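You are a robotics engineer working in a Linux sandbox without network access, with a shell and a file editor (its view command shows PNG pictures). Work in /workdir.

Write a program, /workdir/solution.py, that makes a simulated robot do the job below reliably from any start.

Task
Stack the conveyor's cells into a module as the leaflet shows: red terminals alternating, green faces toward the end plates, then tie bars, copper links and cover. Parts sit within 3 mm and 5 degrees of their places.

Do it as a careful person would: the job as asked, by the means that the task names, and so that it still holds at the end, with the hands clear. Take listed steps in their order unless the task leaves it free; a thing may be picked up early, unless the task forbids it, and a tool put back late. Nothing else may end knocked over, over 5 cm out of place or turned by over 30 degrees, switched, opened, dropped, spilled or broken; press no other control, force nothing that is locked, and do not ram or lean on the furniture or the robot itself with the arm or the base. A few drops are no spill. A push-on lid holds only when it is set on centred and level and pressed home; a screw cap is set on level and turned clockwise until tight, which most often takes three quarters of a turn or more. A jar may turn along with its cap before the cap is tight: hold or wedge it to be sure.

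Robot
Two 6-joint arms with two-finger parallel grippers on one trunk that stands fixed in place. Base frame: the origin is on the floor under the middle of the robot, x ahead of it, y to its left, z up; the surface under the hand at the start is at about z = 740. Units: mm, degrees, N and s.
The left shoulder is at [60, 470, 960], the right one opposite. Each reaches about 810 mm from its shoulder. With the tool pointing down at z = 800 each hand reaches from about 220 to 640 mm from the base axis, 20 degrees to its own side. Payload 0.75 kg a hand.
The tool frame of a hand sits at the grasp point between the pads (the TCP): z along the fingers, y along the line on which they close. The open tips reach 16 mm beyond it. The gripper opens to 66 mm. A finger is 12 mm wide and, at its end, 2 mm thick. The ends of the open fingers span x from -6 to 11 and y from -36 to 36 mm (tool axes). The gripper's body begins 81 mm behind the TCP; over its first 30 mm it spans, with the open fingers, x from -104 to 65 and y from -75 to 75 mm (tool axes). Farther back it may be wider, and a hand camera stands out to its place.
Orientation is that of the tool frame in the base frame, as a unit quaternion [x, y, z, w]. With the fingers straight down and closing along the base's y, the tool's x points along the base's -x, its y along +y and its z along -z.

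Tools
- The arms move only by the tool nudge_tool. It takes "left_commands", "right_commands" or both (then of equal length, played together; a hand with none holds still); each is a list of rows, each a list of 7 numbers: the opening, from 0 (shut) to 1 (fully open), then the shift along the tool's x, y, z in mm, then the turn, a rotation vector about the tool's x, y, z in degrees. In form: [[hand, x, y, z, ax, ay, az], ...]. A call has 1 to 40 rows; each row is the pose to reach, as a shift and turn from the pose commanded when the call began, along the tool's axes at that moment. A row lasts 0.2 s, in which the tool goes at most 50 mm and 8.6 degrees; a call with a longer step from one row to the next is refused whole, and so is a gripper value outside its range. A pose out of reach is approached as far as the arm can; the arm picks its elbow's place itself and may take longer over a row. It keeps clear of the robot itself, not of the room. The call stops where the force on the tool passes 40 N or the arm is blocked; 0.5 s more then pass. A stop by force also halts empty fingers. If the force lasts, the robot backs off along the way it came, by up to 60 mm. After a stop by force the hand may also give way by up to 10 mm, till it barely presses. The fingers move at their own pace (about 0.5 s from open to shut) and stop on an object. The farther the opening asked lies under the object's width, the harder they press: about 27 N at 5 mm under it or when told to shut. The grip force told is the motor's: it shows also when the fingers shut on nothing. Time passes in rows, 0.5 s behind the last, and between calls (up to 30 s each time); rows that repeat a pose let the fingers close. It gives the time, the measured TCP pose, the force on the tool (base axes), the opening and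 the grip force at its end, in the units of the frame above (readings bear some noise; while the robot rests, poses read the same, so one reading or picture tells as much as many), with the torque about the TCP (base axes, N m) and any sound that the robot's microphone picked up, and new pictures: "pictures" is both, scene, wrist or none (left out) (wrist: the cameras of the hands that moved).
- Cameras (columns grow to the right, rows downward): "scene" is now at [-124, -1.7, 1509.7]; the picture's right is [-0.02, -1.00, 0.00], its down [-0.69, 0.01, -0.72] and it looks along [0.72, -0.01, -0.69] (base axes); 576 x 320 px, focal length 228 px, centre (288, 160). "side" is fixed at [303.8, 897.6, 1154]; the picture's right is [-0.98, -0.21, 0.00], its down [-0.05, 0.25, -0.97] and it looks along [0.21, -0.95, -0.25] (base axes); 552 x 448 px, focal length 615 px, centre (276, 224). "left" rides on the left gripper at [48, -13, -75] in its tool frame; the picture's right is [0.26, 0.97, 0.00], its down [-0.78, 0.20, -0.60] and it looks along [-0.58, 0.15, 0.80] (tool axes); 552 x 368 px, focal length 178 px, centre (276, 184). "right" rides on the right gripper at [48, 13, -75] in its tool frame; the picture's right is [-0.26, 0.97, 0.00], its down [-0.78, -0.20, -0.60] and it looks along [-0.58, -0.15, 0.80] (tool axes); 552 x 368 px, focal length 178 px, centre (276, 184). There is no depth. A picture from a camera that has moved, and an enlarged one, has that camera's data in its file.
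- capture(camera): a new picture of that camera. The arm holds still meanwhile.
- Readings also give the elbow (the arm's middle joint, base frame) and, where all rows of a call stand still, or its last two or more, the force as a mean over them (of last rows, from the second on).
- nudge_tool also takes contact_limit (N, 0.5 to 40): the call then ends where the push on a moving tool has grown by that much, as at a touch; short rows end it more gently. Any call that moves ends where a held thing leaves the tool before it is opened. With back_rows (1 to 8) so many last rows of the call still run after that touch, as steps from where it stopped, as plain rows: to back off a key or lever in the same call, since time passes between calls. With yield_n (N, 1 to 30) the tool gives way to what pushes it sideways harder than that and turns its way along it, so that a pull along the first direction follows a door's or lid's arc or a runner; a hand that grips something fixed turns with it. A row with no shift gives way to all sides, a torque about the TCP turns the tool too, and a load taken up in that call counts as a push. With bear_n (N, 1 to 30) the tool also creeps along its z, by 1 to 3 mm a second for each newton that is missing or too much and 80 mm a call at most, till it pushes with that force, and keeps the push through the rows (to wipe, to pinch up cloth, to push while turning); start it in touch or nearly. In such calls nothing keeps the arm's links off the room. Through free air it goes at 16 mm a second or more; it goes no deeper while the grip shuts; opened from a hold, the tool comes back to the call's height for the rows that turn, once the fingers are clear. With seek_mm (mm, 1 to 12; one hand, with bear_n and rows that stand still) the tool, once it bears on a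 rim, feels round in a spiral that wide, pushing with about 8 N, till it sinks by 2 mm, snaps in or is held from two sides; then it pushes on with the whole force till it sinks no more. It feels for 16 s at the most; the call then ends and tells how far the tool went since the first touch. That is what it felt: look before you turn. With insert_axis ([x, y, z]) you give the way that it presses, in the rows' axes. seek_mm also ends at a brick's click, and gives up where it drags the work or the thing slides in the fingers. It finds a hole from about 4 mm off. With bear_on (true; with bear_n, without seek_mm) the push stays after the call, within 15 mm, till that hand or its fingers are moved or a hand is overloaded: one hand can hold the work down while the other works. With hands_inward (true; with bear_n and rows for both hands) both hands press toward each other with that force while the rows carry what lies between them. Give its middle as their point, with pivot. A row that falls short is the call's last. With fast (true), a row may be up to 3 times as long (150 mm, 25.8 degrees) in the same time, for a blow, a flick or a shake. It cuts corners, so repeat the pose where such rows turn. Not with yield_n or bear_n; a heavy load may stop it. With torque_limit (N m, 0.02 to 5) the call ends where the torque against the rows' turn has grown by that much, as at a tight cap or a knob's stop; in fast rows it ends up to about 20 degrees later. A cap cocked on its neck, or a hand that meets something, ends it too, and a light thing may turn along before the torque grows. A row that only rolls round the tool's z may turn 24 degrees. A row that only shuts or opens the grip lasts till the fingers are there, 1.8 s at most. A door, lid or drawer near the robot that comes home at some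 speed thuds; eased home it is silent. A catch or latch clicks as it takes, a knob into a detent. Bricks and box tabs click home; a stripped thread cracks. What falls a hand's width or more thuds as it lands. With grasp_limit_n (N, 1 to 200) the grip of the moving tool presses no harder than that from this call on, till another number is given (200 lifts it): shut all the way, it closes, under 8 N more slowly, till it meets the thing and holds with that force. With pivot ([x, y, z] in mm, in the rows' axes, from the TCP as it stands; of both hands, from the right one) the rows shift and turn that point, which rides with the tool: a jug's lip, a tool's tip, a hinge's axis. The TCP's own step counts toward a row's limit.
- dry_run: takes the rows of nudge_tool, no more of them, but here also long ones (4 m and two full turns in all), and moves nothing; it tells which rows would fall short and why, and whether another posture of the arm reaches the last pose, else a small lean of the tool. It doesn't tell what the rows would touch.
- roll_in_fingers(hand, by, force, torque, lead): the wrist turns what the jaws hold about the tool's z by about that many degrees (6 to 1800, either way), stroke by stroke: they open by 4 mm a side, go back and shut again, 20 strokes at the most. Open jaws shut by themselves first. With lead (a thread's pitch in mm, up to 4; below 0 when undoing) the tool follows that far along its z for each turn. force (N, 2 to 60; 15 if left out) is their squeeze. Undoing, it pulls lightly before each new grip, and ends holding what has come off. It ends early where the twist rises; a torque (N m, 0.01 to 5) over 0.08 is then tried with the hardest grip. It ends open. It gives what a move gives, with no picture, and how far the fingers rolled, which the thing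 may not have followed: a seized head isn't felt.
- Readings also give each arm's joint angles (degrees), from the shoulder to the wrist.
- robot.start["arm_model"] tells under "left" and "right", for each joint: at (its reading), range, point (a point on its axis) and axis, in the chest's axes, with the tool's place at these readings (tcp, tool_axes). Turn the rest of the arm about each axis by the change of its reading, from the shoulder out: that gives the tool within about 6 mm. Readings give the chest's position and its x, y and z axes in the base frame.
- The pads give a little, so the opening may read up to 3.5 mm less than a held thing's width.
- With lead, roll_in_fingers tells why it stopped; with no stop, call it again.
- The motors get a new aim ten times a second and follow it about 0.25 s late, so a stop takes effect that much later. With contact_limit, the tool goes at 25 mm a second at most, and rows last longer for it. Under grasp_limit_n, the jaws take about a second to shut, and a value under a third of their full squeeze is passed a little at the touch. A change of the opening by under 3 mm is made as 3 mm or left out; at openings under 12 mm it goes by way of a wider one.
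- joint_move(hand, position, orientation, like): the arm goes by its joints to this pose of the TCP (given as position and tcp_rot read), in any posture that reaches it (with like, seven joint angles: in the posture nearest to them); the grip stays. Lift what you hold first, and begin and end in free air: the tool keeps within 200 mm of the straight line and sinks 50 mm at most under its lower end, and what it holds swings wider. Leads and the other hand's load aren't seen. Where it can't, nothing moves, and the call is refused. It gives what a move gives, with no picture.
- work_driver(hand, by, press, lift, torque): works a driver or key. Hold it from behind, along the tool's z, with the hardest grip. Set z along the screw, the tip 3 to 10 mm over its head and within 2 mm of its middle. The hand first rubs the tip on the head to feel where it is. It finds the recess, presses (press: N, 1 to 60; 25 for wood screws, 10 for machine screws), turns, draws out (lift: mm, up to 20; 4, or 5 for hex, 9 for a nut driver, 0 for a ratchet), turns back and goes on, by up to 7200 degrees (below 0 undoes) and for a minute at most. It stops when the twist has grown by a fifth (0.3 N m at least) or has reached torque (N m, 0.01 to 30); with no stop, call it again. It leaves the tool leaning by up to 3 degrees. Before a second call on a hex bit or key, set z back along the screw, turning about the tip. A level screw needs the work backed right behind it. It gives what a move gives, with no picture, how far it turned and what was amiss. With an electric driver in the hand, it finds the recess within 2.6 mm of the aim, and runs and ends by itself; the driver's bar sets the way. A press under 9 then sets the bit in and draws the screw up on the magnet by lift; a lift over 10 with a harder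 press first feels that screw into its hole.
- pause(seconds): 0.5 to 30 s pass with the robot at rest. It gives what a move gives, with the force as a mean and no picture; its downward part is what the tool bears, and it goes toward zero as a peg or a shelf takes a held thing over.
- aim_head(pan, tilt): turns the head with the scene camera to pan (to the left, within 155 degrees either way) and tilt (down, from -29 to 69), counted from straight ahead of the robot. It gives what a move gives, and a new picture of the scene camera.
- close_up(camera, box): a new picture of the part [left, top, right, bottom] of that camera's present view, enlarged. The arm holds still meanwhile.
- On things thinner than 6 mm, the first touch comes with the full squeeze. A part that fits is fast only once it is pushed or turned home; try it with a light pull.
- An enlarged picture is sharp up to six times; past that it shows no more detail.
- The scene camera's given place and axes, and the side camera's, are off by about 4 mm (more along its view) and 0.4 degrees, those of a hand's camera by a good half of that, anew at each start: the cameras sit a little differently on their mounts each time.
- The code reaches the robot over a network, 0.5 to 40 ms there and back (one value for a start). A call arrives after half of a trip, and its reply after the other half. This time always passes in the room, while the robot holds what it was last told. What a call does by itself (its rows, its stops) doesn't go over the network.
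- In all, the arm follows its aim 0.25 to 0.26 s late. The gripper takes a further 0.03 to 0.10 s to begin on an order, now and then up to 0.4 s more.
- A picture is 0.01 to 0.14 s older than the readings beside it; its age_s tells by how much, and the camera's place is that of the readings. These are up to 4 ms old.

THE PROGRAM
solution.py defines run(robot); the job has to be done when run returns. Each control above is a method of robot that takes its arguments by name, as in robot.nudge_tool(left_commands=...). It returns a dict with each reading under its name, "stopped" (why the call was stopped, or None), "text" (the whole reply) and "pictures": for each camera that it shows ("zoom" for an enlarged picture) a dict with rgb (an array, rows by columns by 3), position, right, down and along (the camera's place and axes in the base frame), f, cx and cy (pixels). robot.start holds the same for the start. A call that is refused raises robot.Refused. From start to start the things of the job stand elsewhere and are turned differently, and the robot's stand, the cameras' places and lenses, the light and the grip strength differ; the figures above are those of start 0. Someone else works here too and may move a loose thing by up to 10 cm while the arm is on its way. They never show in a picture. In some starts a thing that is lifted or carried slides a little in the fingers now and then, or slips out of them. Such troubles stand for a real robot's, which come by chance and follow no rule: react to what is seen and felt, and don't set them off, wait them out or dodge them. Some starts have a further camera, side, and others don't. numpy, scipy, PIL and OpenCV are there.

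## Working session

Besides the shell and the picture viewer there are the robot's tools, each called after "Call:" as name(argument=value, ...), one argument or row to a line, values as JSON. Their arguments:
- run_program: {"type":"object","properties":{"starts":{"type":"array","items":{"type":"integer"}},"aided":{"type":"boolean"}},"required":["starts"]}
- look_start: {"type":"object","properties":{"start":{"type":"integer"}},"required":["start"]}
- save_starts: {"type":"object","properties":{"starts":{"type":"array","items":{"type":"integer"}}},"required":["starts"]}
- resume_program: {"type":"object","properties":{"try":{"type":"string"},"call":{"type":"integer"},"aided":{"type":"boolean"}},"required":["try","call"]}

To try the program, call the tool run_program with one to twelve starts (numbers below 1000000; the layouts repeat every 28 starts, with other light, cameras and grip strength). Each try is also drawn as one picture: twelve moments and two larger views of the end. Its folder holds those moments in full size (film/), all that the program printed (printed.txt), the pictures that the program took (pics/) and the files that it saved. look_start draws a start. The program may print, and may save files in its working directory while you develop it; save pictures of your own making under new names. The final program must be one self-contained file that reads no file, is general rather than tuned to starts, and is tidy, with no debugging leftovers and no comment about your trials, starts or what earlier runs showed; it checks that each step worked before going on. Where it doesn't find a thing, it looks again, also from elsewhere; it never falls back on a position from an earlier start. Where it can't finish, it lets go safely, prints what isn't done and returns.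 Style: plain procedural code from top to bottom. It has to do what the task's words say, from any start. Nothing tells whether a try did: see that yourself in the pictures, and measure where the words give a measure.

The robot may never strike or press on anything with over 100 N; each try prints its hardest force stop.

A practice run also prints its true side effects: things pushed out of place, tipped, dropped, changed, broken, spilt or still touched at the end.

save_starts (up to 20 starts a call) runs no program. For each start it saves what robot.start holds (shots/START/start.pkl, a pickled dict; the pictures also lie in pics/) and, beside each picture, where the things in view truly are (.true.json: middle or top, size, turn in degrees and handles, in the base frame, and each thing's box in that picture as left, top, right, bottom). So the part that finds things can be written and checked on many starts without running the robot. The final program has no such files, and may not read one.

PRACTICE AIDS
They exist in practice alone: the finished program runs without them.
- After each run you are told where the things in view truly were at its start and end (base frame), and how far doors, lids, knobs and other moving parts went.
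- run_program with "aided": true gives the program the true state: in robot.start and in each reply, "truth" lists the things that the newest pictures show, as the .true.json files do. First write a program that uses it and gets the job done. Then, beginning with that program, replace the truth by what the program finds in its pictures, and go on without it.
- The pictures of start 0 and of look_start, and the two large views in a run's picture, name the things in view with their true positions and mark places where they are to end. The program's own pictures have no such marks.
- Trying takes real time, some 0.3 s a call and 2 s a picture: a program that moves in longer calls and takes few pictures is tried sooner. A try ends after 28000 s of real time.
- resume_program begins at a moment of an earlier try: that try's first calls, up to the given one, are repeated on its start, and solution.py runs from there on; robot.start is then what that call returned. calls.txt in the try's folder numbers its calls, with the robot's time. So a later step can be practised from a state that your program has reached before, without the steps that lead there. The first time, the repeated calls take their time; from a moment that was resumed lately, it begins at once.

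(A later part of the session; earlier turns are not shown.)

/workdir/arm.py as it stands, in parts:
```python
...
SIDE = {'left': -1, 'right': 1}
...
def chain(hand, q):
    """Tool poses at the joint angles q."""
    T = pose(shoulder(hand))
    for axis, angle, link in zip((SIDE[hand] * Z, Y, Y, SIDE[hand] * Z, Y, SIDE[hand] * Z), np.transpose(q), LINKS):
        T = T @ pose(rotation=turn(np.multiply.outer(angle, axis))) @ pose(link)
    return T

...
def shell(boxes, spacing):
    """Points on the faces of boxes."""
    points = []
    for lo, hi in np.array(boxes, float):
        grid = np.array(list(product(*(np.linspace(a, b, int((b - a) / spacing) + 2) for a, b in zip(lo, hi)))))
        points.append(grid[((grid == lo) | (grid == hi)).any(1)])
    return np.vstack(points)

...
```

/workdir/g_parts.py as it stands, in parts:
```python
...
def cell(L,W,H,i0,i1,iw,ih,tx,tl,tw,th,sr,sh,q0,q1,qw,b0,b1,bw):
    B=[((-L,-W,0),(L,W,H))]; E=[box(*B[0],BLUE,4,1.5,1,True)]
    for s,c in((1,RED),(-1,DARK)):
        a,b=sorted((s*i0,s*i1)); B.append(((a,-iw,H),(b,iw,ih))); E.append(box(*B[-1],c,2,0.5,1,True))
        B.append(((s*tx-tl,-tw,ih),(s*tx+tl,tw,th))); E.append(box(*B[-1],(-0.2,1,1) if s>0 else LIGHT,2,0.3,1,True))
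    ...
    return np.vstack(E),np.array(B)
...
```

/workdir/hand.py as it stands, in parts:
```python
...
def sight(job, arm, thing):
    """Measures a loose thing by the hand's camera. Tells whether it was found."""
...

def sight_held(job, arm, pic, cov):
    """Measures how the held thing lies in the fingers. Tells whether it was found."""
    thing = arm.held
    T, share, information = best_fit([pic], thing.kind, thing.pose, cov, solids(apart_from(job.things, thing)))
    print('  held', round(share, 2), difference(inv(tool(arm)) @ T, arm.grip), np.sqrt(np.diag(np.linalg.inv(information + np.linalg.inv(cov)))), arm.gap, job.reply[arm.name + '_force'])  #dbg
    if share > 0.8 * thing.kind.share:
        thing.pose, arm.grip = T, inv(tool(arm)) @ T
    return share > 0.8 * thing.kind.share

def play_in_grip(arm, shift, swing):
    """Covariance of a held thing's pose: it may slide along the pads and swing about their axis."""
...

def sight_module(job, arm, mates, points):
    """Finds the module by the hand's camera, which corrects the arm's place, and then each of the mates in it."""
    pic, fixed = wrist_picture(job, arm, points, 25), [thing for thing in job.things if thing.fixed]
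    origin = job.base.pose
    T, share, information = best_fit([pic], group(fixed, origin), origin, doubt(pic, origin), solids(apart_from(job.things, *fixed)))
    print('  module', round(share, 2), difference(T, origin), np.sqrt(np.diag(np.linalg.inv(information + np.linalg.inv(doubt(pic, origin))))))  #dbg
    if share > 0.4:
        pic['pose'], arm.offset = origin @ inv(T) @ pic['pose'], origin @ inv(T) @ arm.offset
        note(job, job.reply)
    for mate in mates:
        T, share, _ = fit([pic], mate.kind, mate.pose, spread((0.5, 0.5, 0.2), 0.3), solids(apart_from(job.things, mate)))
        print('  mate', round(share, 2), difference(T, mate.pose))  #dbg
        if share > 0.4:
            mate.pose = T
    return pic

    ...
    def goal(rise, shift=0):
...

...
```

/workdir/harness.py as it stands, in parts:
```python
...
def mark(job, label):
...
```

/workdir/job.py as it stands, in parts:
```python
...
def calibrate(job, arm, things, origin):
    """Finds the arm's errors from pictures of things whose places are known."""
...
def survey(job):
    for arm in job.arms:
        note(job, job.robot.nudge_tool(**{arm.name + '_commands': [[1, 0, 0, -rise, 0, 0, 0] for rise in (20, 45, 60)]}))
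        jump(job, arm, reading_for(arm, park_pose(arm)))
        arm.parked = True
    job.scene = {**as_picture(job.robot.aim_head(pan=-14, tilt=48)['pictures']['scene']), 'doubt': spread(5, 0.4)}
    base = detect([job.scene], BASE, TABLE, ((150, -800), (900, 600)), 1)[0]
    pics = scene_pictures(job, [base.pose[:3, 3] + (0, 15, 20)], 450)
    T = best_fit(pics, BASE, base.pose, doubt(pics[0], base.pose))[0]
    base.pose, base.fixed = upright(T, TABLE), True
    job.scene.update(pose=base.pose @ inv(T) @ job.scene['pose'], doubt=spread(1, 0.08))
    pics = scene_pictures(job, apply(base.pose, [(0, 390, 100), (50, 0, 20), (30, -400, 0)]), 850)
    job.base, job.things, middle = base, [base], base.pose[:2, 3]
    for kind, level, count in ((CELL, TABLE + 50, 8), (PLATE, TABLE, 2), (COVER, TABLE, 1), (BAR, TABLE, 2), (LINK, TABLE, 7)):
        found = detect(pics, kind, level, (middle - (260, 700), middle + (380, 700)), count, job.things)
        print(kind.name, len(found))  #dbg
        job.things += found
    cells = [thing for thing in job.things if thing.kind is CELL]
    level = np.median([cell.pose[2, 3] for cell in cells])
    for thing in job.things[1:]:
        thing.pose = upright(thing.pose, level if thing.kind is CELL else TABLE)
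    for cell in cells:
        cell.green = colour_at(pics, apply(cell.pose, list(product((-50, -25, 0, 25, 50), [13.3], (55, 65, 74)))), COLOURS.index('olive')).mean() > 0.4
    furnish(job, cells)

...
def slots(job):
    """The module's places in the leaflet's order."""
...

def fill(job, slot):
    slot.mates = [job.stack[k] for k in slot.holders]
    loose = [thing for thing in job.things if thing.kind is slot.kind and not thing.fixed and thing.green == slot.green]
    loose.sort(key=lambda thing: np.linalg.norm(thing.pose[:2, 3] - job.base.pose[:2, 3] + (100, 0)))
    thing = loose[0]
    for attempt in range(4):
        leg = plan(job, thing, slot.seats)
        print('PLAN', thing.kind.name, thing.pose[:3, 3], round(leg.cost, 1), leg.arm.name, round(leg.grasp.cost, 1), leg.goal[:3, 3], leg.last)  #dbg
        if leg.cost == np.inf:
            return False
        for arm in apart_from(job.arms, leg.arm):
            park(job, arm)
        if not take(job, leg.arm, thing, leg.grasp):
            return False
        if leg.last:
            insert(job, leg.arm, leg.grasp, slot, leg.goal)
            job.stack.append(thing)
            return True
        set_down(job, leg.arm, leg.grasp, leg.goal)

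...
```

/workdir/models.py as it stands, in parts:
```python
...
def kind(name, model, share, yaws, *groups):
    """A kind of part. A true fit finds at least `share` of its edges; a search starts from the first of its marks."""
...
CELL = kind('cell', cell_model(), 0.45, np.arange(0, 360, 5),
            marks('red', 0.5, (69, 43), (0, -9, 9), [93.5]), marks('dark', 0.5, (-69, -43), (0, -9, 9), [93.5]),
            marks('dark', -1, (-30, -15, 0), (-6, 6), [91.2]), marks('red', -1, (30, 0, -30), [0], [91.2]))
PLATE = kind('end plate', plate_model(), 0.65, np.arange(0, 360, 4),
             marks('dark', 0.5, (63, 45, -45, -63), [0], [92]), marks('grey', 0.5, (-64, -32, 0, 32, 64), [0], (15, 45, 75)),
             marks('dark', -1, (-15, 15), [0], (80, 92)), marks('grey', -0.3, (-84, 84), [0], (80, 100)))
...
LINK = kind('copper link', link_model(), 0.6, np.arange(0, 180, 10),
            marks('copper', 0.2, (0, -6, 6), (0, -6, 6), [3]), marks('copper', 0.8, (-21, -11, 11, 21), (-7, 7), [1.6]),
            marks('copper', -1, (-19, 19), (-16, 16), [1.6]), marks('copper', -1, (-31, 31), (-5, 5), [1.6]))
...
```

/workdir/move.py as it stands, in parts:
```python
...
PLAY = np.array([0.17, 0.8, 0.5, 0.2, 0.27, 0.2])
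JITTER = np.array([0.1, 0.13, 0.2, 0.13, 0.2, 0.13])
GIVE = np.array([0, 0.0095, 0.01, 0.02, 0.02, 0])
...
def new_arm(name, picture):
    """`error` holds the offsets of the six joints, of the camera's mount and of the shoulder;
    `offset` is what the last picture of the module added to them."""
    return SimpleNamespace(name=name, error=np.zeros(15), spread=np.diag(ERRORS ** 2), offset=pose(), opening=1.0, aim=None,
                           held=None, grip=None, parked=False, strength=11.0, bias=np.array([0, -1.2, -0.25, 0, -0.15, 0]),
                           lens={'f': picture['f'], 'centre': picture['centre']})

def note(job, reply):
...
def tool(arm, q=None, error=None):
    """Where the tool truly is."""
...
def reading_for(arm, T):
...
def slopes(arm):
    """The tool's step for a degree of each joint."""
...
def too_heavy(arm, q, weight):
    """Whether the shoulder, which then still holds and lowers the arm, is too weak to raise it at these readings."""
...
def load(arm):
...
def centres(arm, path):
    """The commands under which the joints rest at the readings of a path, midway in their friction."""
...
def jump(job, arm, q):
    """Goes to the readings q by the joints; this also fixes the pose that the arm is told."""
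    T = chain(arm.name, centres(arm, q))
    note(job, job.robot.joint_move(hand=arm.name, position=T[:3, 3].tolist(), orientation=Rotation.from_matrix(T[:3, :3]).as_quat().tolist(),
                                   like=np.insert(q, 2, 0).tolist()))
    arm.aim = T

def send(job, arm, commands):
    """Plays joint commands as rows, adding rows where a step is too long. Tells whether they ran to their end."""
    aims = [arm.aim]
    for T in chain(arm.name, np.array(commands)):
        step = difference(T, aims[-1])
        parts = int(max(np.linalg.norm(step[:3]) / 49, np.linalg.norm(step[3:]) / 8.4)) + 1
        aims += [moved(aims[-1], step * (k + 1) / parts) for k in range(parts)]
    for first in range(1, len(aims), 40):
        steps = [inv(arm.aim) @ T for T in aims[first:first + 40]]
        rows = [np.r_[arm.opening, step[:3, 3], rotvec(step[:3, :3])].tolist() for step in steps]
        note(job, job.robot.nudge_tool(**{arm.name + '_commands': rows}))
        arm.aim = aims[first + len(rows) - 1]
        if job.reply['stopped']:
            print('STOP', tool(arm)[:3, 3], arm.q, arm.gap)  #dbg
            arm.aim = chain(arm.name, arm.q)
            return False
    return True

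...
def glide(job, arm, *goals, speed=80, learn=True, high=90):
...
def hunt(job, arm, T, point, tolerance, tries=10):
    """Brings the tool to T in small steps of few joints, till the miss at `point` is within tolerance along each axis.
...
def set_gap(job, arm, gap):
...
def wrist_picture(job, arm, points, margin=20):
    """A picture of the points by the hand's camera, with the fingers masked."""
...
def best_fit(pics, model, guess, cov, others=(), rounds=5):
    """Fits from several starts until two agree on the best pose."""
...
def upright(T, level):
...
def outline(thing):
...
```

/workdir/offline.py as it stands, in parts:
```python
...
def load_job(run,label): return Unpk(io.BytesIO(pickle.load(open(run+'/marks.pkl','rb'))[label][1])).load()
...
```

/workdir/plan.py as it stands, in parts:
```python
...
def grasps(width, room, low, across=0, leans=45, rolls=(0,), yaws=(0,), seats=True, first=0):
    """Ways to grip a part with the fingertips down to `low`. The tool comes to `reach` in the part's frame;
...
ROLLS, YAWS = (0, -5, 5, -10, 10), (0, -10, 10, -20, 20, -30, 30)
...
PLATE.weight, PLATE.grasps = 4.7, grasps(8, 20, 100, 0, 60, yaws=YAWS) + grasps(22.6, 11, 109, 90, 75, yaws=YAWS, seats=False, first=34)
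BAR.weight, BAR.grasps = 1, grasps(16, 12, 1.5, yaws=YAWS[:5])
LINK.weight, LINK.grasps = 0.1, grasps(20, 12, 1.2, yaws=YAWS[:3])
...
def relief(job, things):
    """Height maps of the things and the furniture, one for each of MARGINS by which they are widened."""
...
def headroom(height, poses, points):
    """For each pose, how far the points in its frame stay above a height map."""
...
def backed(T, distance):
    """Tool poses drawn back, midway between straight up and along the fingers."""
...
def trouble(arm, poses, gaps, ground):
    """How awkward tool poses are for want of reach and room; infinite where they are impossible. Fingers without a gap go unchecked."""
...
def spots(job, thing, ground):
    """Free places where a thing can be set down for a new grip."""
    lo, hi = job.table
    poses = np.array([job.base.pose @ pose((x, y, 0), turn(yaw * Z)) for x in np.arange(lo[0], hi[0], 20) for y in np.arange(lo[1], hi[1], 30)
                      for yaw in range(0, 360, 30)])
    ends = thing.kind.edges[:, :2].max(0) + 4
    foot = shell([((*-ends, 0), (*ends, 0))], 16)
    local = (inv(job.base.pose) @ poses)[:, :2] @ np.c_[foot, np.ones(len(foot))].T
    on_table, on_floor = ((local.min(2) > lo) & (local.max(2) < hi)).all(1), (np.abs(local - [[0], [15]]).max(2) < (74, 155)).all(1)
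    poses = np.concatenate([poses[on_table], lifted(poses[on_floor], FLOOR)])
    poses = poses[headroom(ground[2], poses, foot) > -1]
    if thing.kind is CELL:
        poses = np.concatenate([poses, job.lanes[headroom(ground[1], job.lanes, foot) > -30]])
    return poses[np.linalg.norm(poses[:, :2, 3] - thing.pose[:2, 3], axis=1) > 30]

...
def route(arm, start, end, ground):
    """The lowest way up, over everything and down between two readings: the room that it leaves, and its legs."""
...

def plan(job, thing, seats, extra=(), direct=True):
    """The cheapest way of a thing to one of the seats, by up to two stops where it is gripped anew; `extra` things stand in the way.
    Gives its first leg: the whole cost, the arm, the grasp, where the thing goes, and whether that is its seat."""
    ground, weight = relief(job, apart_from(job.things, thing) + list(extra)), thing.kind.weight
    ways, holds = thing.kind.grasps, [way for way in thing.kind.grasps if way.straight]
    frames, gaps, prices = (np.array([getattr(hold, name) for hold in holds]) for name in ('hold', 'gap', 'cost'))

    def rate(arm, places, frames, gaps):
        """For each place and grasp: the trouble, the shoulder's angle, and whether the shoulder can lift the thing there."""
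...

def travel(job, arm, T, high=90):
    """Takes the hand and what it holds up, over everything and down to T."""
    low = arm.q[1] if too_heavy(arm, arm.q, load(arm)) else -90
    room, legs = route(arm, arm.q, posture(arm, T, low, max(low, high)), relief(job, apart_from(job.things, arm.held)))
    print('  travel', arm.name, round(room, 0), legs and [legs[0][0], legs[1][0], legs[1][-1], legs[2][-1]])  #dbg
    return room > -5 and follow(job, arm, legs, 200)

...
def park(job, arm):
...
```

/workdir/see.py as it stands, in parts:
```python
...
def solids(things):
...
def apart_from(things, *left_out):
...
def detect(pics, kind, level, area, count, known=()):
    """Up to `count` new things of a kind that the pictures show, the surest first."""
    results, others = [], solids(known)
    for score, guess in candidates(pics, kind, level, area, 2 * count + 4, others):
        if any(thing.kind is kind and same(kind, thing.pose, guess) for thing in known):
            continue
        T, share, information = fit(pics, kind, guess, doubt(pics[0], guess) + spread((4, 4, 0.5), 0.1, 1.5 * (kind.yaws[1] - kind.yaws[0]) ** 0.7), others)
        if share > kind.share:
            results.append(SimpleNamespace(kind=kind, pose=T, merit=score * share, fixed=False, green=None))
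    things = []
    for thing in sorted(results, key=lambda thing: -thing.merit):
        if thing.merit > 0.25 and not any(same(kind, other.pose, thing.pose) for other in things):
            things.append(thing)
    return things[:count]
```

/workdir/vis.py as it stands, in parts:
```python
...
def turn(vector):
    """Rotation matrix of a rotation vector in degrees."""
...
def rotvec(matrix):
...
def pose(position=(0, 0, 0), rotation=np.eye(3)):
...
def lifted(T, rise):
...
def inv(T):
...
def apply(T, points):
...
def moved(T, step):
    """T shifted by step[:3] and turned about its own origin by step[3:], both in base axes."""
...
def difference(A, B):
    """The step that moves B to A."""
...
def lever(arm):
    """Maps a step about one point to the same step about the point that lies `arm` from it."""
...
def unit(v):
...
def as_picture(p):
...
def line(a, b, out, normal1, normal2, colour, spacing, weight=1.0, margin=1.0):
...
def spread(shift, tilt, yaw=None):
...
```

View /workdir/tmp/m.png

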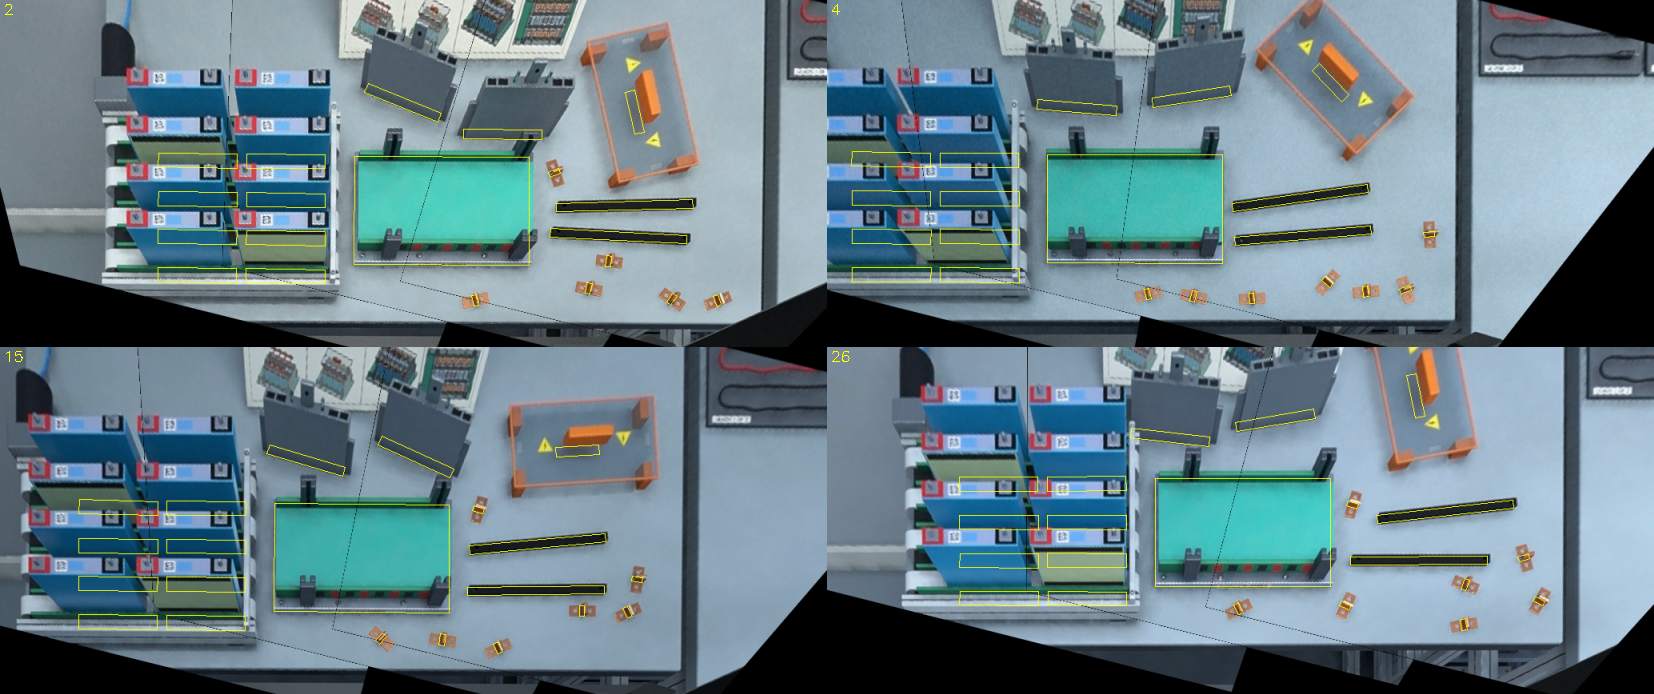

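```bash
cd /workdir
python3 - <<'E'
s=open('plan.py').read()
a=s.index('def plan('); b=s.index('def travel(')
s=s[:a]+'''def rate(arm, places, holds, gaps, ground, weight):
    """For each place and hold: the trouble, the shoulder's angle, and the least angle at which a way from there may end."""
    poses = (places[:, None] @ np.array([hold.hold for hold in holds])).reshape(-1, 4, 4)
    q = reading_for(arm, lifted(poses, 10))
    least = np.where(too_heavy(arm, q, weight), q[:, 1] + 2, -99)
    return np.reshape([trouble(arm, poses, np.tile(gaps, len(places)), ground), q[:, 1], least], (3, len(places), -1))

def cheapest(targets, least):
    """For each hold and each of its least angles, the lowest cost among the rated targets with so large an angle."""
    costs = []
    for (cost, angle, _), bounds in zip(targets.transpose(2, 0, 1), least.T):
        order = np.argsort(-angle)
        costs.append(np.minimum.accumulate(np.r_[np.inf, cost[order]])[np.searchsorted(-angle[order], -bounds)])
    return np.transpose(costs)

def plan(job, thing, seats, things, later=()):
    """The cheapest way of a thing among the things to one of the seats, by up to three stops where it is gripped anew.
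    With things that come `later`, it makes a stop before they come.
    Gives the first leg: the whole cost, the arm, the grasp, where the thing goes, and whether that is its seat."""
    ground = relief(job, apart_from(things, thing))
    coming = relief(job, apart_from(things, thing) + later) if later else ground
    ways, weight = thing.kind.grasps, thing.kind.weight
    holds, starts = [way for way in ways if way.straight], []
    prices, gaps = np.transpose([(hold.cost, hold.gap) for hold in holds])
    for arm in job.arms:
        if arm.held is thing:
            starts = [(arm, arm.grasp, 0, arm.q, inv(arm.grip))]
            break
        reaches = thing.pose @ np.array([way.reach for way in ways])
        costs = trouble(arm, reaches, np.array([way.gap for way in ways]), ground)
        starts += [(arm, way, cost + 4 + way.cost, q, way.hold) for way, cost, q in zip(ways, costs, reading_for(arm, reaches)) if cost < np.inf]

    def first_leg(places, targets, last):
        legs = []
        for arm, way, cost, q, hold in starts:
            total, angle, _ = targets[arm is job.arms[1]][:, :, way.index]
            total = cost + (np.where(angle > q[1] + 2, total + q[1] / 30, np.inf) if too_heavy(arm, q, weight) else total)
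            legs += [(total[k], arm, way, q, hold, places[k]) for k in np.argsort(total)[:12:4] if total[k] < np.inf]
        for cost, arm, way, q, hold, place in sorted(legs, key=lambda leg: leg[0])[:40]:
            laden = SimpleNamespace(**{**vars(arm), 'held': thing, 'grip': inv(hold), 'gap': way.width})
            if route(laden, q, reading_for(arm, lifted(place, 25) @ hold), ground)[0] > 8:
                return SimpleNamespace(cost=cost, arm=arm, grasp=way, goal=place, last=last)
        return SimpleNamespace(cost=np.inf)
    seating = [rate(arm, seats, holds, [(hold.width + 4) * (thing.kind is not CELL) for hold in holds], coming, weight) for arm in job.arms]
    for rated in seating:
        rated[0] = 1.5 * rated[0] + np.where([hold.seats for hold in holds], prices, np.inf)
    best = SimpleNamespace(cost=np.inf) if later else first_leg(seats, seating, True)
    if best.cost > 9 and starts and len(stops := spots(job, thing, coming)):
        there, targets = [rate(arm, stops, holds, gaps, coming, weight) for arm in job.arms], seating
        for _ in range(3):
            rest = np.min([(rated[0] + 4 + prices + cheapest(aims, rated[2])).min(1) for rated, aims in zip(there, targets)], 0)
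            onward = [np.stack([rated[0] + rest[:, None], *rated[1:]]) for rated in there]
            targets = [np.concatenate(both, 1) for both in zip(seating, onward)]
        best = min(best, first_leg(stops, onward, False), key=lambda leg: leg.cost)
    return best

'''+s[b:]
s=s.replace('''    if thing.kind is CELL:
        poses = np.concatenate([poses, job.lanes''','''    if thing.kind in (CELL, PLATE):
        poses = np.concatenate([poses, job.lanes''')
s=s.replace("if thing.kind in (CELL, PLATE):","if thing.kind is CELL or thing.kind is PLATE:")
open('plan.py','w').write(s)

s=open('job.py').read()
a=s.index('def fill(')
s=s[:a]+'''def loose(job, kind):
    return [thing for thing in job.things if thing.kind is kind and not thing.fixed]

def ghost(kind, T):
    return SimpleNamespace(kind=kind, pose=T)

def transfer(job, thing, leg, slot, later=()):
    """Carries out a planned leg. Tells whether the thing has come to its seat."""
    arm = leg.arm
    print('PLAN', desc(job, thing, leg), thing.kind.name, thing.pose[:3, 3])  #dbg
    for other in apart_from(job.arms, arm):
        park(job, other)
    if not take(job, arm, thing, leg.grasp):
        return False
    if leg.last:
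        return insert(job, arm, slot, leg.goal)
    set_down(job, arm, leg.goal)
    return False

def clear_way(job, slot, leg, thing):
    """Moves a link out of the place where a leg ends. Tells whether there was one."""
    room = ghost(SimpleNamespace(boxes=thing.kind.boxes + [[-22], [22]]), leg.goal)
    for link in loose(job, LINK):
        if headroom(relief(job, [room])[0], link.pose[None], LINK.edges[:, :3])[0] < -20:
            shift = plan(job, link, job.slots[-2].seats, job.things, [room] + finished(job))
            if shift.cost < np.inf:
                transfer(job, link, shift, None)
                return True
    return False

def finished(job):
    """The cells and plates at their seats."""
    return [ghost(slot.kind, slot.seats[0]) for slot in job.slots[len(job.stack):10]]

def prepare(job):
    """Brings forward the parts that the stack of cells would shut off, and keeps the table before it free."""
    future = apart_from(job.things, *loose(job, CELL))
    front = ghost(SimpleNamespace(boxes=np.array([((-300, -100, 0), (100, 200, 5))])), job.base.pose)
    for slot in job.slots[9], job.slots[10], job.slots[12], job.slots[-1]:
        stack = finished(job)[:8 if slot.kind is PLATE else 9]
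        for thing in loose(job, slot.kind):
            for attempt in range(3):
                waiting = plan(job, thing, slot.seats, future + stack).cost
                leg = plan(job, thing, slot.seats, job.things, stack + [front]) if waiting > 9 else None
                print('  prepare', thing.kind.name, round(waiting, 1), leg and round(leg.cost, 1))  #dbg
                if leg is None or leg.cost > waiting - 1 or leg.cost == np.inf:
                    break
                transfer(job, thing, leg, slot)

def fill(job, slot):
    slot.mates = [job.stack[k] for k in slot.holders]
    for attempt in range(10):
        choice = sorted((thing for thing in loose(job, slot.kind) if thing.green == slot.green), key=lambda thing: np.linalg.norm(thing.pose[:2, 3] - job.base.pose[:2, 3] + (150, 0)))
        legs = []
        for thing in choice:
            legs.append((plan(job, thing, slot.seats, job.things), thing))
            if legs[-1][0].cost < 11:
                break
        leg, thing = min(legs, key=lambda pair: pair[0].cost)
        if leg.cost > 11 and slot.kind is not LINK:
            easier = plan(job, thing, slot.seats, apart_from(job.things, *loose(job, LINK)))
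            if easier.cost < leg.cost - 2 and clear_way(job, slot, easier, thing):
                continue
        if leg.cost == np.inf:
            print('NO PLAN', thing.kind.name, thing.pose[:3, 3])  #dbg
            return False
        if transfer(job, thing, leg, slot):
            job.stack.append(thing)
            return True

def run(robot):
    job = SimpleNamespace(robot=robot, arms=[new_arm(hand, as_picture(robot.start['pictures'][hand])) for hand in SIDE], things=[], stack=[])
    mark(job, 'start')  #dbg
    note(job, robot.start)
    survey(job)
    cells = loose(job, CELL)
    calibrate(job, job.arms[0], cells, pose(np.mean([cell.pose[:3, 3] for cell in cells], 0)))
    calibrate(job, job.arms[1], [job.base], job.base.pose)
    go_on(job)

def go_on(job):
    job.slots = slots(job)
    for slot in job.slots[len(job.stack):LAST]:
        mark(job, 's%d' % len(job.stack))  #dbg
        if len(job.stack) == 1:
            prepare(job)
            mark(job, 'p')  #dbg
        if not fill(job, slot):
            break
    for arm in job.arms:
        park(job, arm)
LAST = 20
def desc(job,thing,leg):  #dbg
    qa=reading_for(leg.arm,thing.pose@leg.grasp.reach); qb=reading_for(leg.arm,leg.goal@leg.grasp.hold); w=thing.kind.weight  #dbg
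    lean=np.degrees(np.arccos(-leg.grasp.hold[2,2])); ask=np.linalg.norm(rotvec((inv(leg.grasp.hold)@leg.grasp.reach)[:3,:3]))  #dbg
    return '%s c%.0f L%.0f%s%s q%.0f%s>%.0f%s%s'%(leg.arm.name[0],leg.cost,lean,'x' if not leg.grasp.seats else '','a%.0f'%ask if ask>1 else '',qa[1],'H'*int(too_heavy(leg.arm,qa,w)),qb[1],'H'*int(too_heavy(leg.arm,qb,w)),'' if leg.last else '(%.0f,%.0f,%.0f)'%tuple(leg.goal[:3,3]-job.base.pose[:3,3]))  #dbg
'''
open('job.py','w').write(s)
E
cat > dry.py <<'E'
"""dry run of go_on on surveyed states: dry.py run_prefix starts..."""
import sys
from offline import *
import job as J, contextlib
def take(job,arm,thing,grasp): job.cur=thing; return True
def set_down(job,arm,goal): job.cur.pose=goal
def insert(job,arm,slot,goal): job.cur.pose=job.cur.seat=goal; job.cur.fixed=True; return True
J.take,J.set_down,J.insert,J.park=take,set_down,insert,lambda *a:None
for s in sys.argv[2:]:
    job=load_job('runs/%s_start%s'%(sys.argv[1],s),'end'); job.table[0,0]=-193
    for a in job.arms: a.strength=11.0
    t0=time.time(); buf=io.StringIO()
    with contextlib.redirect_stdout(buf):
        try: J.go_on(job)
        except Exception as e: print('NO',repr(e))
    open('tmp/dry%s.txt'%s,'w').write(buf.getvalue()); out=[]
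    for l in buf.getvalue().splitlines():
        if l.startswith('PLAN'):
            w=l.split(); n='C' if 'cell' in l else 'P' if 'plate' in l else 'B' if 'bar' in l else 'K' if 'link' in l else 'V'
            if n in 'CP' or '(' in l or int(w[2][1:])>8: out.append(n+':'+' '.join(w[1:5]))
        elif l.startswith('NO'): out.append(l)
    print('**',s,'%.0fs'%(time.time()-t0),len(job.stack),' | '.join(out),flush=True)
E
python3 dry.py 022 1 4 12 15 > tmp/a.txt & python3 dry.py 022 2 6 19 26 > tmp/b.txt; wait; cat tmp/a.txt tmp/b.txt
```

```text
** 1 12s 10 P:r c12 L30x q51H>55(87,-424,0) | P:r c4 L8 q33>26 | K:r c12 L8 q16>46(127,-274,0) | C:l c10 L37 q37>55H(-33,26,22) | C:r c4 L8 q32>23 | C:l c11 L30 q40>52H(-33,56,22) | C:r c5 L23 q30>43H | C:l c9 L23 q27>50H(-33,86,22) | C:r c6 L15 q36H>40H | C:l c9 L23 q7>50H(-33,86,22) | C:r c6 L15 q36H>44H | K:r c9 L23 q37>47(147,-394,0) | C:l c10 L15 q41H>47H(-153,56,0) | C:r c4 L8 q33>34H | C:l c9 L8 q7>46H(-153,86,0) | C:r c4 L8 q37>47H | C:l c9 L8 q31>46H(-153,86,0) | C:r c4 L8 q37>42H | C:l c7 L30 q29>58H | P:r c13 L37x q50H>56(87,-424,0) | P:r c5 L15 q38>46H | NO PLAN tie bar [ 385.71 -453.54  740.  ]
** 4 20s 11 P:r c13 L45x q52H>56(67,-489,0) | P:r c4 L8 q26>39 | C:l c9 L15 q3>52H(-33,21,22) | C:r c6 L15 q44H>50H | C:l c10 L8 q19>51H(-33,51,22) | C:r c8 L15a5 q46H>55H | K:r c9 L8 q45>21(-93,-369,0) | C:l c9 L8 q25>45H(-173,51,0) | C:r c5 L23 q32>37H | C:l c10 L8 q38H>42H(-153,21,0) | C:r c5 L15 q32>44H | C:l c7 L30 q0>56H | C:l c5 L23 q12>52H | C:l c5 L15 q32>50H | C:l c4 L8 q20>48H | K:r c10 L8 q35>43(67,-459,0) | P:l c18 L60xa10 q51H>54H(-173,-39,0) | P:l c5 L23 q40>36 | NO PLAN tie bar [ 478.75 -336.87  740.  ]
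** 12 14s 10 P:r c10 L30x q37>36(-112,-414,0) | P:r c4 L8 q17>30 | P:r c19 L37a20 q56H>59H(-11,-444,0) | C:r c6 L23 q38H>44H | C:l c9 L8 q24>40H(-125,306,50) | C:r c6 L23 q38H>45H | C:r c8 L30 q46H>53H | C:l c9 L0 q31>46H(-125,306,50) | C:r c6 L23 q38H>48H | C:l c18 L37a5 q46H>53H(-53,472,50) | C:l c9 L0 q31>46H(-125,306,50) | C:r c6 L23 q38H>50H | C:r c19 L52a5 q51H>59H(-124,472,50) | C:l c9 L8 q24>40H(-125,306,50) | C:r c6 L15 q42H>46H | K:r c10 L8 q24>38(-131,-474,0) | C:l c34 L60a11 q56H>64H(-173,66,0) | C:r c4 L8 q20>33H | C:l c11 L0 q44H>46H(-125,306,50) | C:r c6 L15 q42H>53H | P:r c4 L8 q40>37 | NO PLAN tie bar [ 439.49 -622.72  740.  ]
** 15 10s 20 P:r c10 L37 q48H>51 | P:r c23 L60a10 q60H>63H(186,-109,0) | C:l c9 L8 q14>45H(-152,103,0) | C:r c4 L8 q32>32 | C:l c9 L8 q23>45H(-152,103,0) | C:r c4 L8 q32>27 | C:l c9 L23 q30>36H(-172,103,0) | C:r c4 L8 q31>37H | C:l c9 L8 q-1>45H(-152,103,0) | C:r c4 L8 q32>32 | C:l c9 L8 q10>45H(-152,103,0) | C:r c4 L8 q32>44H | C:l c10 L8a5 q31>45H(-152,103,0) | C:r c4 L8 q32>39H | C:l c11 L8 q48H>57H(-172,103,0) | C:r c4 L8 q31>44H | C:l c8 L37 q36>58H | P:r c11 L23x q45H>49(84,-468,0) | P:r c5 L15 q29>48H | K:r c9 L15a10 q25>52
** 2 12s 10 P:r c4 L8 q46>21 | C:r c7 L30 q29H>39 | C:r c10 L23 q40H>48H(-36,-499,0) | C:l c9 L8 q13>46H(-122,307,50) | C:r c7 L30 q29H>40 | C:l c9 L8 q22>35H(-122,307,50) | C:r c6 L23 q32H>36 | C:r c4 L8 q31>27 | C:r c10 L37a10 q42H>51H | C:l c12 L8a5 q42H>46H(-122,307,50) | C:r c6 L23 q32H>41H | C:r c17 L52a11 q50H>55H(146,-110,0) | C:r c8 L30a5 q45H>50H | C:l c10 L8a5 q29>46H(-122,307,50) | C:r c6 L15 q36H>41H | P:r c12 L45 q52H>55H(146,-200,0) | P:r c4 L8 q44>37 | NO PLAN tie bar [ 406.85 -609.99  740.  ]
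** 6 9s 10 P:r c14 L52x q54H>58H(110,-482,0) | P:r c4 L8 q45>25 | P:r c16 L45x q55H>60H(130,-482,0) | C:l c9 L15 q6>47H(-34,87,22) | C:r c7 L23 q43H>49H | C:l c9 L23 q30>48H(-33,57,22) | C:r c6 L15 q42H>47H | C:l c9 L15 q26>47H(-34,87,22) | C:r c6 L15 q47H>51H | K:r c9 L8 q40>20(-172,-214,0) | C:l c10 L8 q41H>47H(-174,86,0) | C:r c6 L8 q36H>50H | C:l c9 L8 q-4>47H(-174,86,0) | C:r c5 L23 q30>38H | C:l c8 L37 q21>59H | C:l c6 L30 q33>54H | C:l c5 L23 q25>50H | P:r c7 L30 q26>54H | NO PLAN tie bar [ 404.21 -387.54  740.  ]
** 19 13s 10 P:r c11 L30x q47H>50(-13,-46,22) | P:r c4 L8 q26>31 | P:r c26 L52a20 q58H>63H(147,-44,0) | C:r c9 L30 q43H>52H | C:l c10 L37 q10>55H(-174,73,0) | C:r c4 L8 q26>35 | C:l c10 L37 q19>55H(-174,73,0) | C:r c4 L8 q20>37H | C:l c11 L15 q37H>45H(-126,305,49) | C:r c7 L23 q48H>52H | C:l c11 L37 q44H>55H(-174,73,0) | C:r c4 L8 q26>32 | C:l c12 L30 q43H>60H(-174,73,0) | C:r c4 L8 q26>45H | C:l c15 L37a11 q49H>55H(-174,73,0) | C:r c4 L8 q26>38H | C:l c10 L37 q30>55H(-174,73,0) | C:r c4 L8 q20>41H | P:r c11 L30x q40H>43(129,-194,0) | P:r c5 L15 q40>39 | NO PLAN tie bar [ 385.23 -441.28  740.  ]
** 26 14s 11 K:r c9 L8 q49>35(-172,-532,0) | P:r c13 L45x q45H>48(87,-201,0) | P:r c4 L8 q48>30 | P:r c20 L60xa10 q58H>64H(107,-201,0) | C:r c7 L30 q42H>52H | C:l c10 L8 q14>42H(-123,306,49) | C:r c8 L23a5 q44H>46H | C:r c11 L30a11 q48H>56H | C:l c9 L8 q24>42H(-123,306,49) | C:r c7 L23 q46H>51H | K:r c9 L15 q32>32(-172,-472,0) | C:l c11 L30 q46H>57H(-173,98,0) | C:r c4 L8 q28>32 | C:l c11 L30 q47H>57H(-173,98,0) | C:r c4 L8 q28>44H | C:l c22 L45a10 q53H>59H(-153,69,0) | C:r c4 L8 q26>37H | C:l c10 L37 q32>52H(-173,98,0) | C:r c4 L8 q21>40H | P:r c5 L0 q46>48H | NO PLAN tie bar [ 540.89 -609.63  740.  ]
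```

```bash
cd /workdir && python3 - <<'E'
s=open('plan.py').read()
s=s.replace("grasps(16, 12, 1.5, yaws=YAWS[:5])","grasps(16, 12, 3.5, yaws=YAWS[:5])")
s=s.replace('''        costs = trouble(arm, reaches, np.array([way.gap for way in ways]), ground)
''','''        costs = trouble(arm, reaches, np.array([way.gap for way in ways]), ground)
        costs += 6 * (headroom(ground[0], reaches @ np.linalg.inv([way.hold for way in ways]), shell(thing.kind.boxes[:1], 25)) < -35)
''')
s=s.replace('''    low = arm.q[1] if too_heavy(arm, arm.q, load(arm)) else -90
    room, legs = route(''','''    if arm.adrift and not arm.held:
        glide(job, arm, lifted(tool(arm), 40))
        jump(job, arm, arm.q)
    low = arm.q[1] if too_heavy(arm, arm.q, load(arm)) else -90
    room, legs = route(''')
s=s.replace("print('  travel', arm.name, round(room, 0), legs and [legs[0][0], legs[1][0], legs[1][-1], legs[2][-1]])","print('  travel', arm.name, round(room, 0), legs and np.array([legs[0][0], legs[1][0], legs[1][-1], legs[2][-1]])[:, [1, 2, 4]].round().tolist())")
open('plan.py','w').write(s)

s=open('move.py').read()
s=s.replace("strength=11.0,","strength=11.0, adrift=False,")
s=s.replace("bias=np.array([0, -1.2, -0.25, 0, -0.15, 0]),","bias=SAG.copy(),")
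s=s.replace("JITTER =","SAG = np.array([0, -1.2, -0.25, 0, -0.15, 0])\nJITTER =")
s=s.replace('''    T = chain(arm.name, centres(arm, q))
    note(job, job.robot.joint_move''','''    if arm.adrift:
        arm.bias, arm.adrift = SAG.copy(), False
    T = chain(arm.name, centres(arm, q))
    note(job, job.robot.joint_move''')
s=s.replace('''        if job.reply['stopped']:
            print('STOP', tool(arm)[:3, 3], arm.q, arm.gap)  #dbg
            arm.aim = chain(arm.name, arm.q)
            return False
    return True''','''        arm.adrift |= 'out of reach' in job.reply['text']
        if job.reply['stopped']:
            print('STOP', tool(arm)[:3, 3], arm.q, arm.gap)  #dbg
            arm.aim, arm.adrift = chain(arm.name, arm.q), True
            return False
    return True''')
open('move.py','w').write(s)

s=open('job.py').read()
s=s.replace('''        note(job, job.robot.nudge_tool(**{arm.name + '_commands': [[1, 0, 0, -rise, 0, 0, 0] for rise in (20, 45, 60)]}))
''','''        jump(job, arm, arm.q - (0, 10, -4, 0, 0, 0))
''')
s=s.replace('''    if not take(job, arm, thing, leg.grasp):
        return False
''','''    if arm.held is not thing and not take(job, arm, thing, leg.grasp):
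        return False
''')
open('job.py','w').write(s)

s=open('hand.py').read()
a=s.index('def sight_held('); b=s.index('def sight_module(')
s=s[:a]+'''def play_in_grip(arm, shift, swing, across):
    """Covariance of a held thing's pose: it may slide along the pads, swing about their axis, and lie a little across them."""
    T = tool(arm)
    A = lever(arm.held.pose[:3, 3] - apply(T, (0, 0, 12))) @ np.kron(np.eye(2), T[:3, :3])
    return A @ np.diag(np.array([shift, across, shift, 1.2 * across, swing, 1.2 * across]) ** 2) @ A.T

def sight_held(job, arm, pic):
    """Measures how the held thing lies in the fingers; if that agrees with how it was gripped, both count. Tells whether it was found."""
    thing = arm.held
    for scale in (1, 4):
        cov = play_in_grip(arm, 2 * scale, 2.5 * scale, 1)
        T, share, information = best_fit([pic], thing.kind, thing.pose, cov, solids(apart_from(job.things, thing)))
        if share > 0.8 * thing.kind.share:
            gripped, kept = tool(arm) @ arm.gripped, play_in_grip(arm, 0.8, 0.4, 1.5)
            miss, precision = difference(T, gripped), np.linalg.inv(2 * np.linalg.inv(information + np.linalg.inv(cov)) + kept)
            print('  held', round(share, 2), difference(inv(tool(arm)) @ T, arm.gripped), np.sqrt(np.diag(np.linalg.inv(information + np.linalg.inv(cov)))), round(miss @ precision @ miss), arm.gap)  #dbg
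            if miss @ precision @ miss < 20:
                T = moved(gripped, kept @ precision @ miss)
            else:
                arm.gripped = inv(tool(arm)) @ T
            thing.pose, arm.grip = T, inv(tool(arm)) @ T
            return True
        print('  held not seen', round(share, 2), arm.gap)  #dbg
    return False

'''+s[b:]
a=s.index('def take(')
s=s[:a]+'''def holding(job, arm):
    """Whether the hand still holds its thing; if not, that thing's place is no longer known."""
    if arm.held and arm.gap < arm.grasp.width - 5:
        print('LOST', arm.held.kind.name, arm.held.pose[:3, 3])  #dbg
        arm.held.lost, arm.held = True, None
        set_gap(job, arm, arm.grasp.gap)
    return arm.held is not None

def take(job, arm, thing, grasp):
    """Grips a thing and lifts it a little. Tells whether it is held."""
    arm.opening, expected = grasp.gap / 66, thing.pose
    if not travel(job, arm, backed(thing.pose @ grasp.reach, 50)):
        return False
    thing.lost = not sight(job, arm, thing)
    if thing.lost or (np.abs(difference(thing.pose, expected)) > 10).any():
        return False
    goal = thing.pose @ grasp.reach
    tips = apply(goal, (0, 0, 12))
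    if not (glide(job, arm, backed(goal, 25), backed(goal, 4)) and hunt(job, arm, backed(goal, 4), tips, (1.5, 1.5, 3, 1.5, 1.5, 1.5))
            and hunt(job, arm, goal, tips, (1.5, 1.5, 0.8, 1.5, 1.5, 1.5))):
        glide(job, arm, backed(tool(arm), 40), learn=False)
        return False
    set_gap(job, arm, 0)
    miss = difference(inv(tool(arm)) @ thing.pose @ grasp.reach, pose())
    print('  gap', arm.gap, job.reply[arm.name + '_finger_force'], miss)  #dbg
    arm.held, arm.grasp = thing, grasp
    arm.grip = arm.gripped = moved(pose(), miss * (1, 0, 1, 0, 1, 0)) @ inv(grasp.hold)
    if holding(job, arm):
        glide(job, arm, lifted(tool(arm), 25), speed=60)
    if holding(job, arm):
        sight_held(job, arm, wrist_picture(job, arm, outline(thing)))
    return holding(job, arm)

def sink(job, arm, depth):
    """Lowers the tool by the shoulder alone, which keeps it best in line. Tells how far it fell short."""
    height, step = tool(arm)[2, 3], np.eye(6)[1] * depth / -slopes(arm)[2, 1]
    path = centres(arm, arm.q + np.outer((0.3, 0.6, 1, 1, 1), step))
    send(job, arm, path + np.outer((1, 1, 1, 1, 0), np.sign(step) * PLAY))
    print('  sink', round(depth, 1), round(height - tool(arm)[2, 3], 1))  #dbg
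    return depth - height + tool(arm)[2, 3]

def let_go(job, arm, gap):
    arm.held = None
    set_gap(job, arm, gap)
    glide(job, arm, lifted(tool(arm), 20), backed(lifted(tool(arm), 20), 30), speed=50, learn=False)

def set_down(job, arm, goal):
    """Stands the held thing on a free spot."""
    thing = arm.held
    if not (travel(job, arm, lifted(goal, 20) @ inv(arm.grip)) and holding(job, arm)):
        return
    sight_held(job, arm, wrist_picture(job, arm, outline(thing)))
    glide(job, arm, lifted(goal, 5) @ inv(arm.grip))
    hunt(job, arm, lifted(goal, 4) @ inv(arm.grip), goal[:3, 3], (5, 5, 2, 1, 1, 3))
    if sink(job, arm, thing.pose[2, 3] - goal[2, 3] + 3) < 1.5:
        sink(job, arm, 4)
    print('  set', difference(thing.pose, goal))  #dbg
    thing.pose = upright(thing.pose, goal[2, 3])
    let_go(job, arm, arm.grasp.gap)

def seat_pose(slot, seat):
    """Where a part belongs, following the pins, studs or lugs of its mates as they were last seen."""
    if not slot.mates:
        return seat
    a, b = np.array([apply(mate.pose @ inv(mate.seat), point) for mate, point in zip(slot.mates, slot.points)])
    swing = np.cross(unit(slot.points[1] - slot.points[0]), unit(b - a))[2]
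    return moved(seat, np.r_[((a + b) / 2 - np.mean(slot.points, 0))[:2], 0, 0, 0, np.degrees(swing)])

def insert(job, arm, slot, seat):
    """Puts the held thing in its seat. A cell goes in tilted away from its neighbour, to leave room for the finger between them."""
    thing, (ahead, along, _) = arm.held, job.base.pose[:3, :3].T
    edge, mouth = seat[:3, 3] + 13.25 * along, seat[:3, 3] + slot.entry * Z
    tilt = pose(edge - 0.8 * along, turn(-8.5 * ahead)) @ pose(-edge) if thing.kind is CELL else pose()
    side = 4 * along * (thing.kind is CELL)

    def goal(rise, shift=0):
        return pose(rise * Z + shift) @ tilt @ seat_pose(slot, seat) @ inv(arm.grip)

    def look():
        pic = sight_module(job, arm, slot.mates, np.vstack([outline(thing), apply(seat, thing.kind.edges[::5, :3])]))
        return holding(job, arm) and sight_held(job, arm, pic)

    def ceiling(margin):
        q = reading_for(arm, goal(slot.entry + 2))
        return q[1] - margin if too_heavy(arm, q, load(arm)) else 90
    if not (travel(job, arm, goal(slot.entry + 14, slot.aside * along), ceiling(2)) and look()):
        return False
    glide(job, arm, goal(slot.entry + 14, side), goal(slot.entry + 4, side), high=ceiling(0.7))
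    for attempt in range(6):
        for _ in range(1 if attempt else 2):
            if not (hunt(job, arm, goal(slot.entry + 2, side), mouth, slot.tolerance) and look()):
                return False
        hunt(job, arm, goal(slot.entry + 2, side), mouth, slot.tolerance)
        depth = min(slot.entry - 1.5, 7)
        print('  before', difference(thing.pose, lifted(tilt @ seat_pose(slot, seat), slot.entry)), arm.q)  #dbg
        sink(job, arm, (tool(arm) - goal(slot.entry - depth))[2, 3])
        print('  entered', difference(thing.pose, lifted(tilt @ seat_pose(slot, seat), slot.entry)))  #dbg
        if (tool(arm) - goal(slot.entry))[2, 3] < -0.5 * depth:
            break
        glide(job, arm, lifted(tool(arm), 4), learn=False)
    else:
        return False
    if thing.kind is CELL or thing.kind is PLATE:
        glide(job, arm, goal(2.5), speed=40, learn=False)
    if thing.kind is CELL:
        hunt(job, arm, goal(2.5), seat[:3, 3], (1, 0.4, 1.5, 1, 1, 0.5))
    sink(job, arm, (tool(arm) - goal(0))[2, 3] + 3)
    look()
    print('  down', difference(thing.pose, tilt @ seat_pose(slot, seat)))  #dbg
    thing.pose = thing.seat = seat
    let_go(job, arm, arm.grasp.width + 4.5)
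    pic = sight_module(job, arm, slot.mates, outline(thing))
    T, share, _ = best_fit([pic], thing.kind, seat, spread(1.5, 1), solids(apart_from(job.things, thing)))
    print('  RESULT', thing.kind.name, round(share, 2), difference(T, seat))  #dbg
    thing.pose, thing.fixed, arm.offset = T, True, pose()
    return True
'''
open('hand.py','w').write(s)
s=open('see.py').read()
s=s.replace("fixed=False, green=None)","fixed=False, lost=False, green=None)")
open('see.py','w').write(s)
E
sed -i 's/^LAST = .*/LAST = 4/' job.py; ./mk && python3 -c "import solution"
```

```text
(no output)
```

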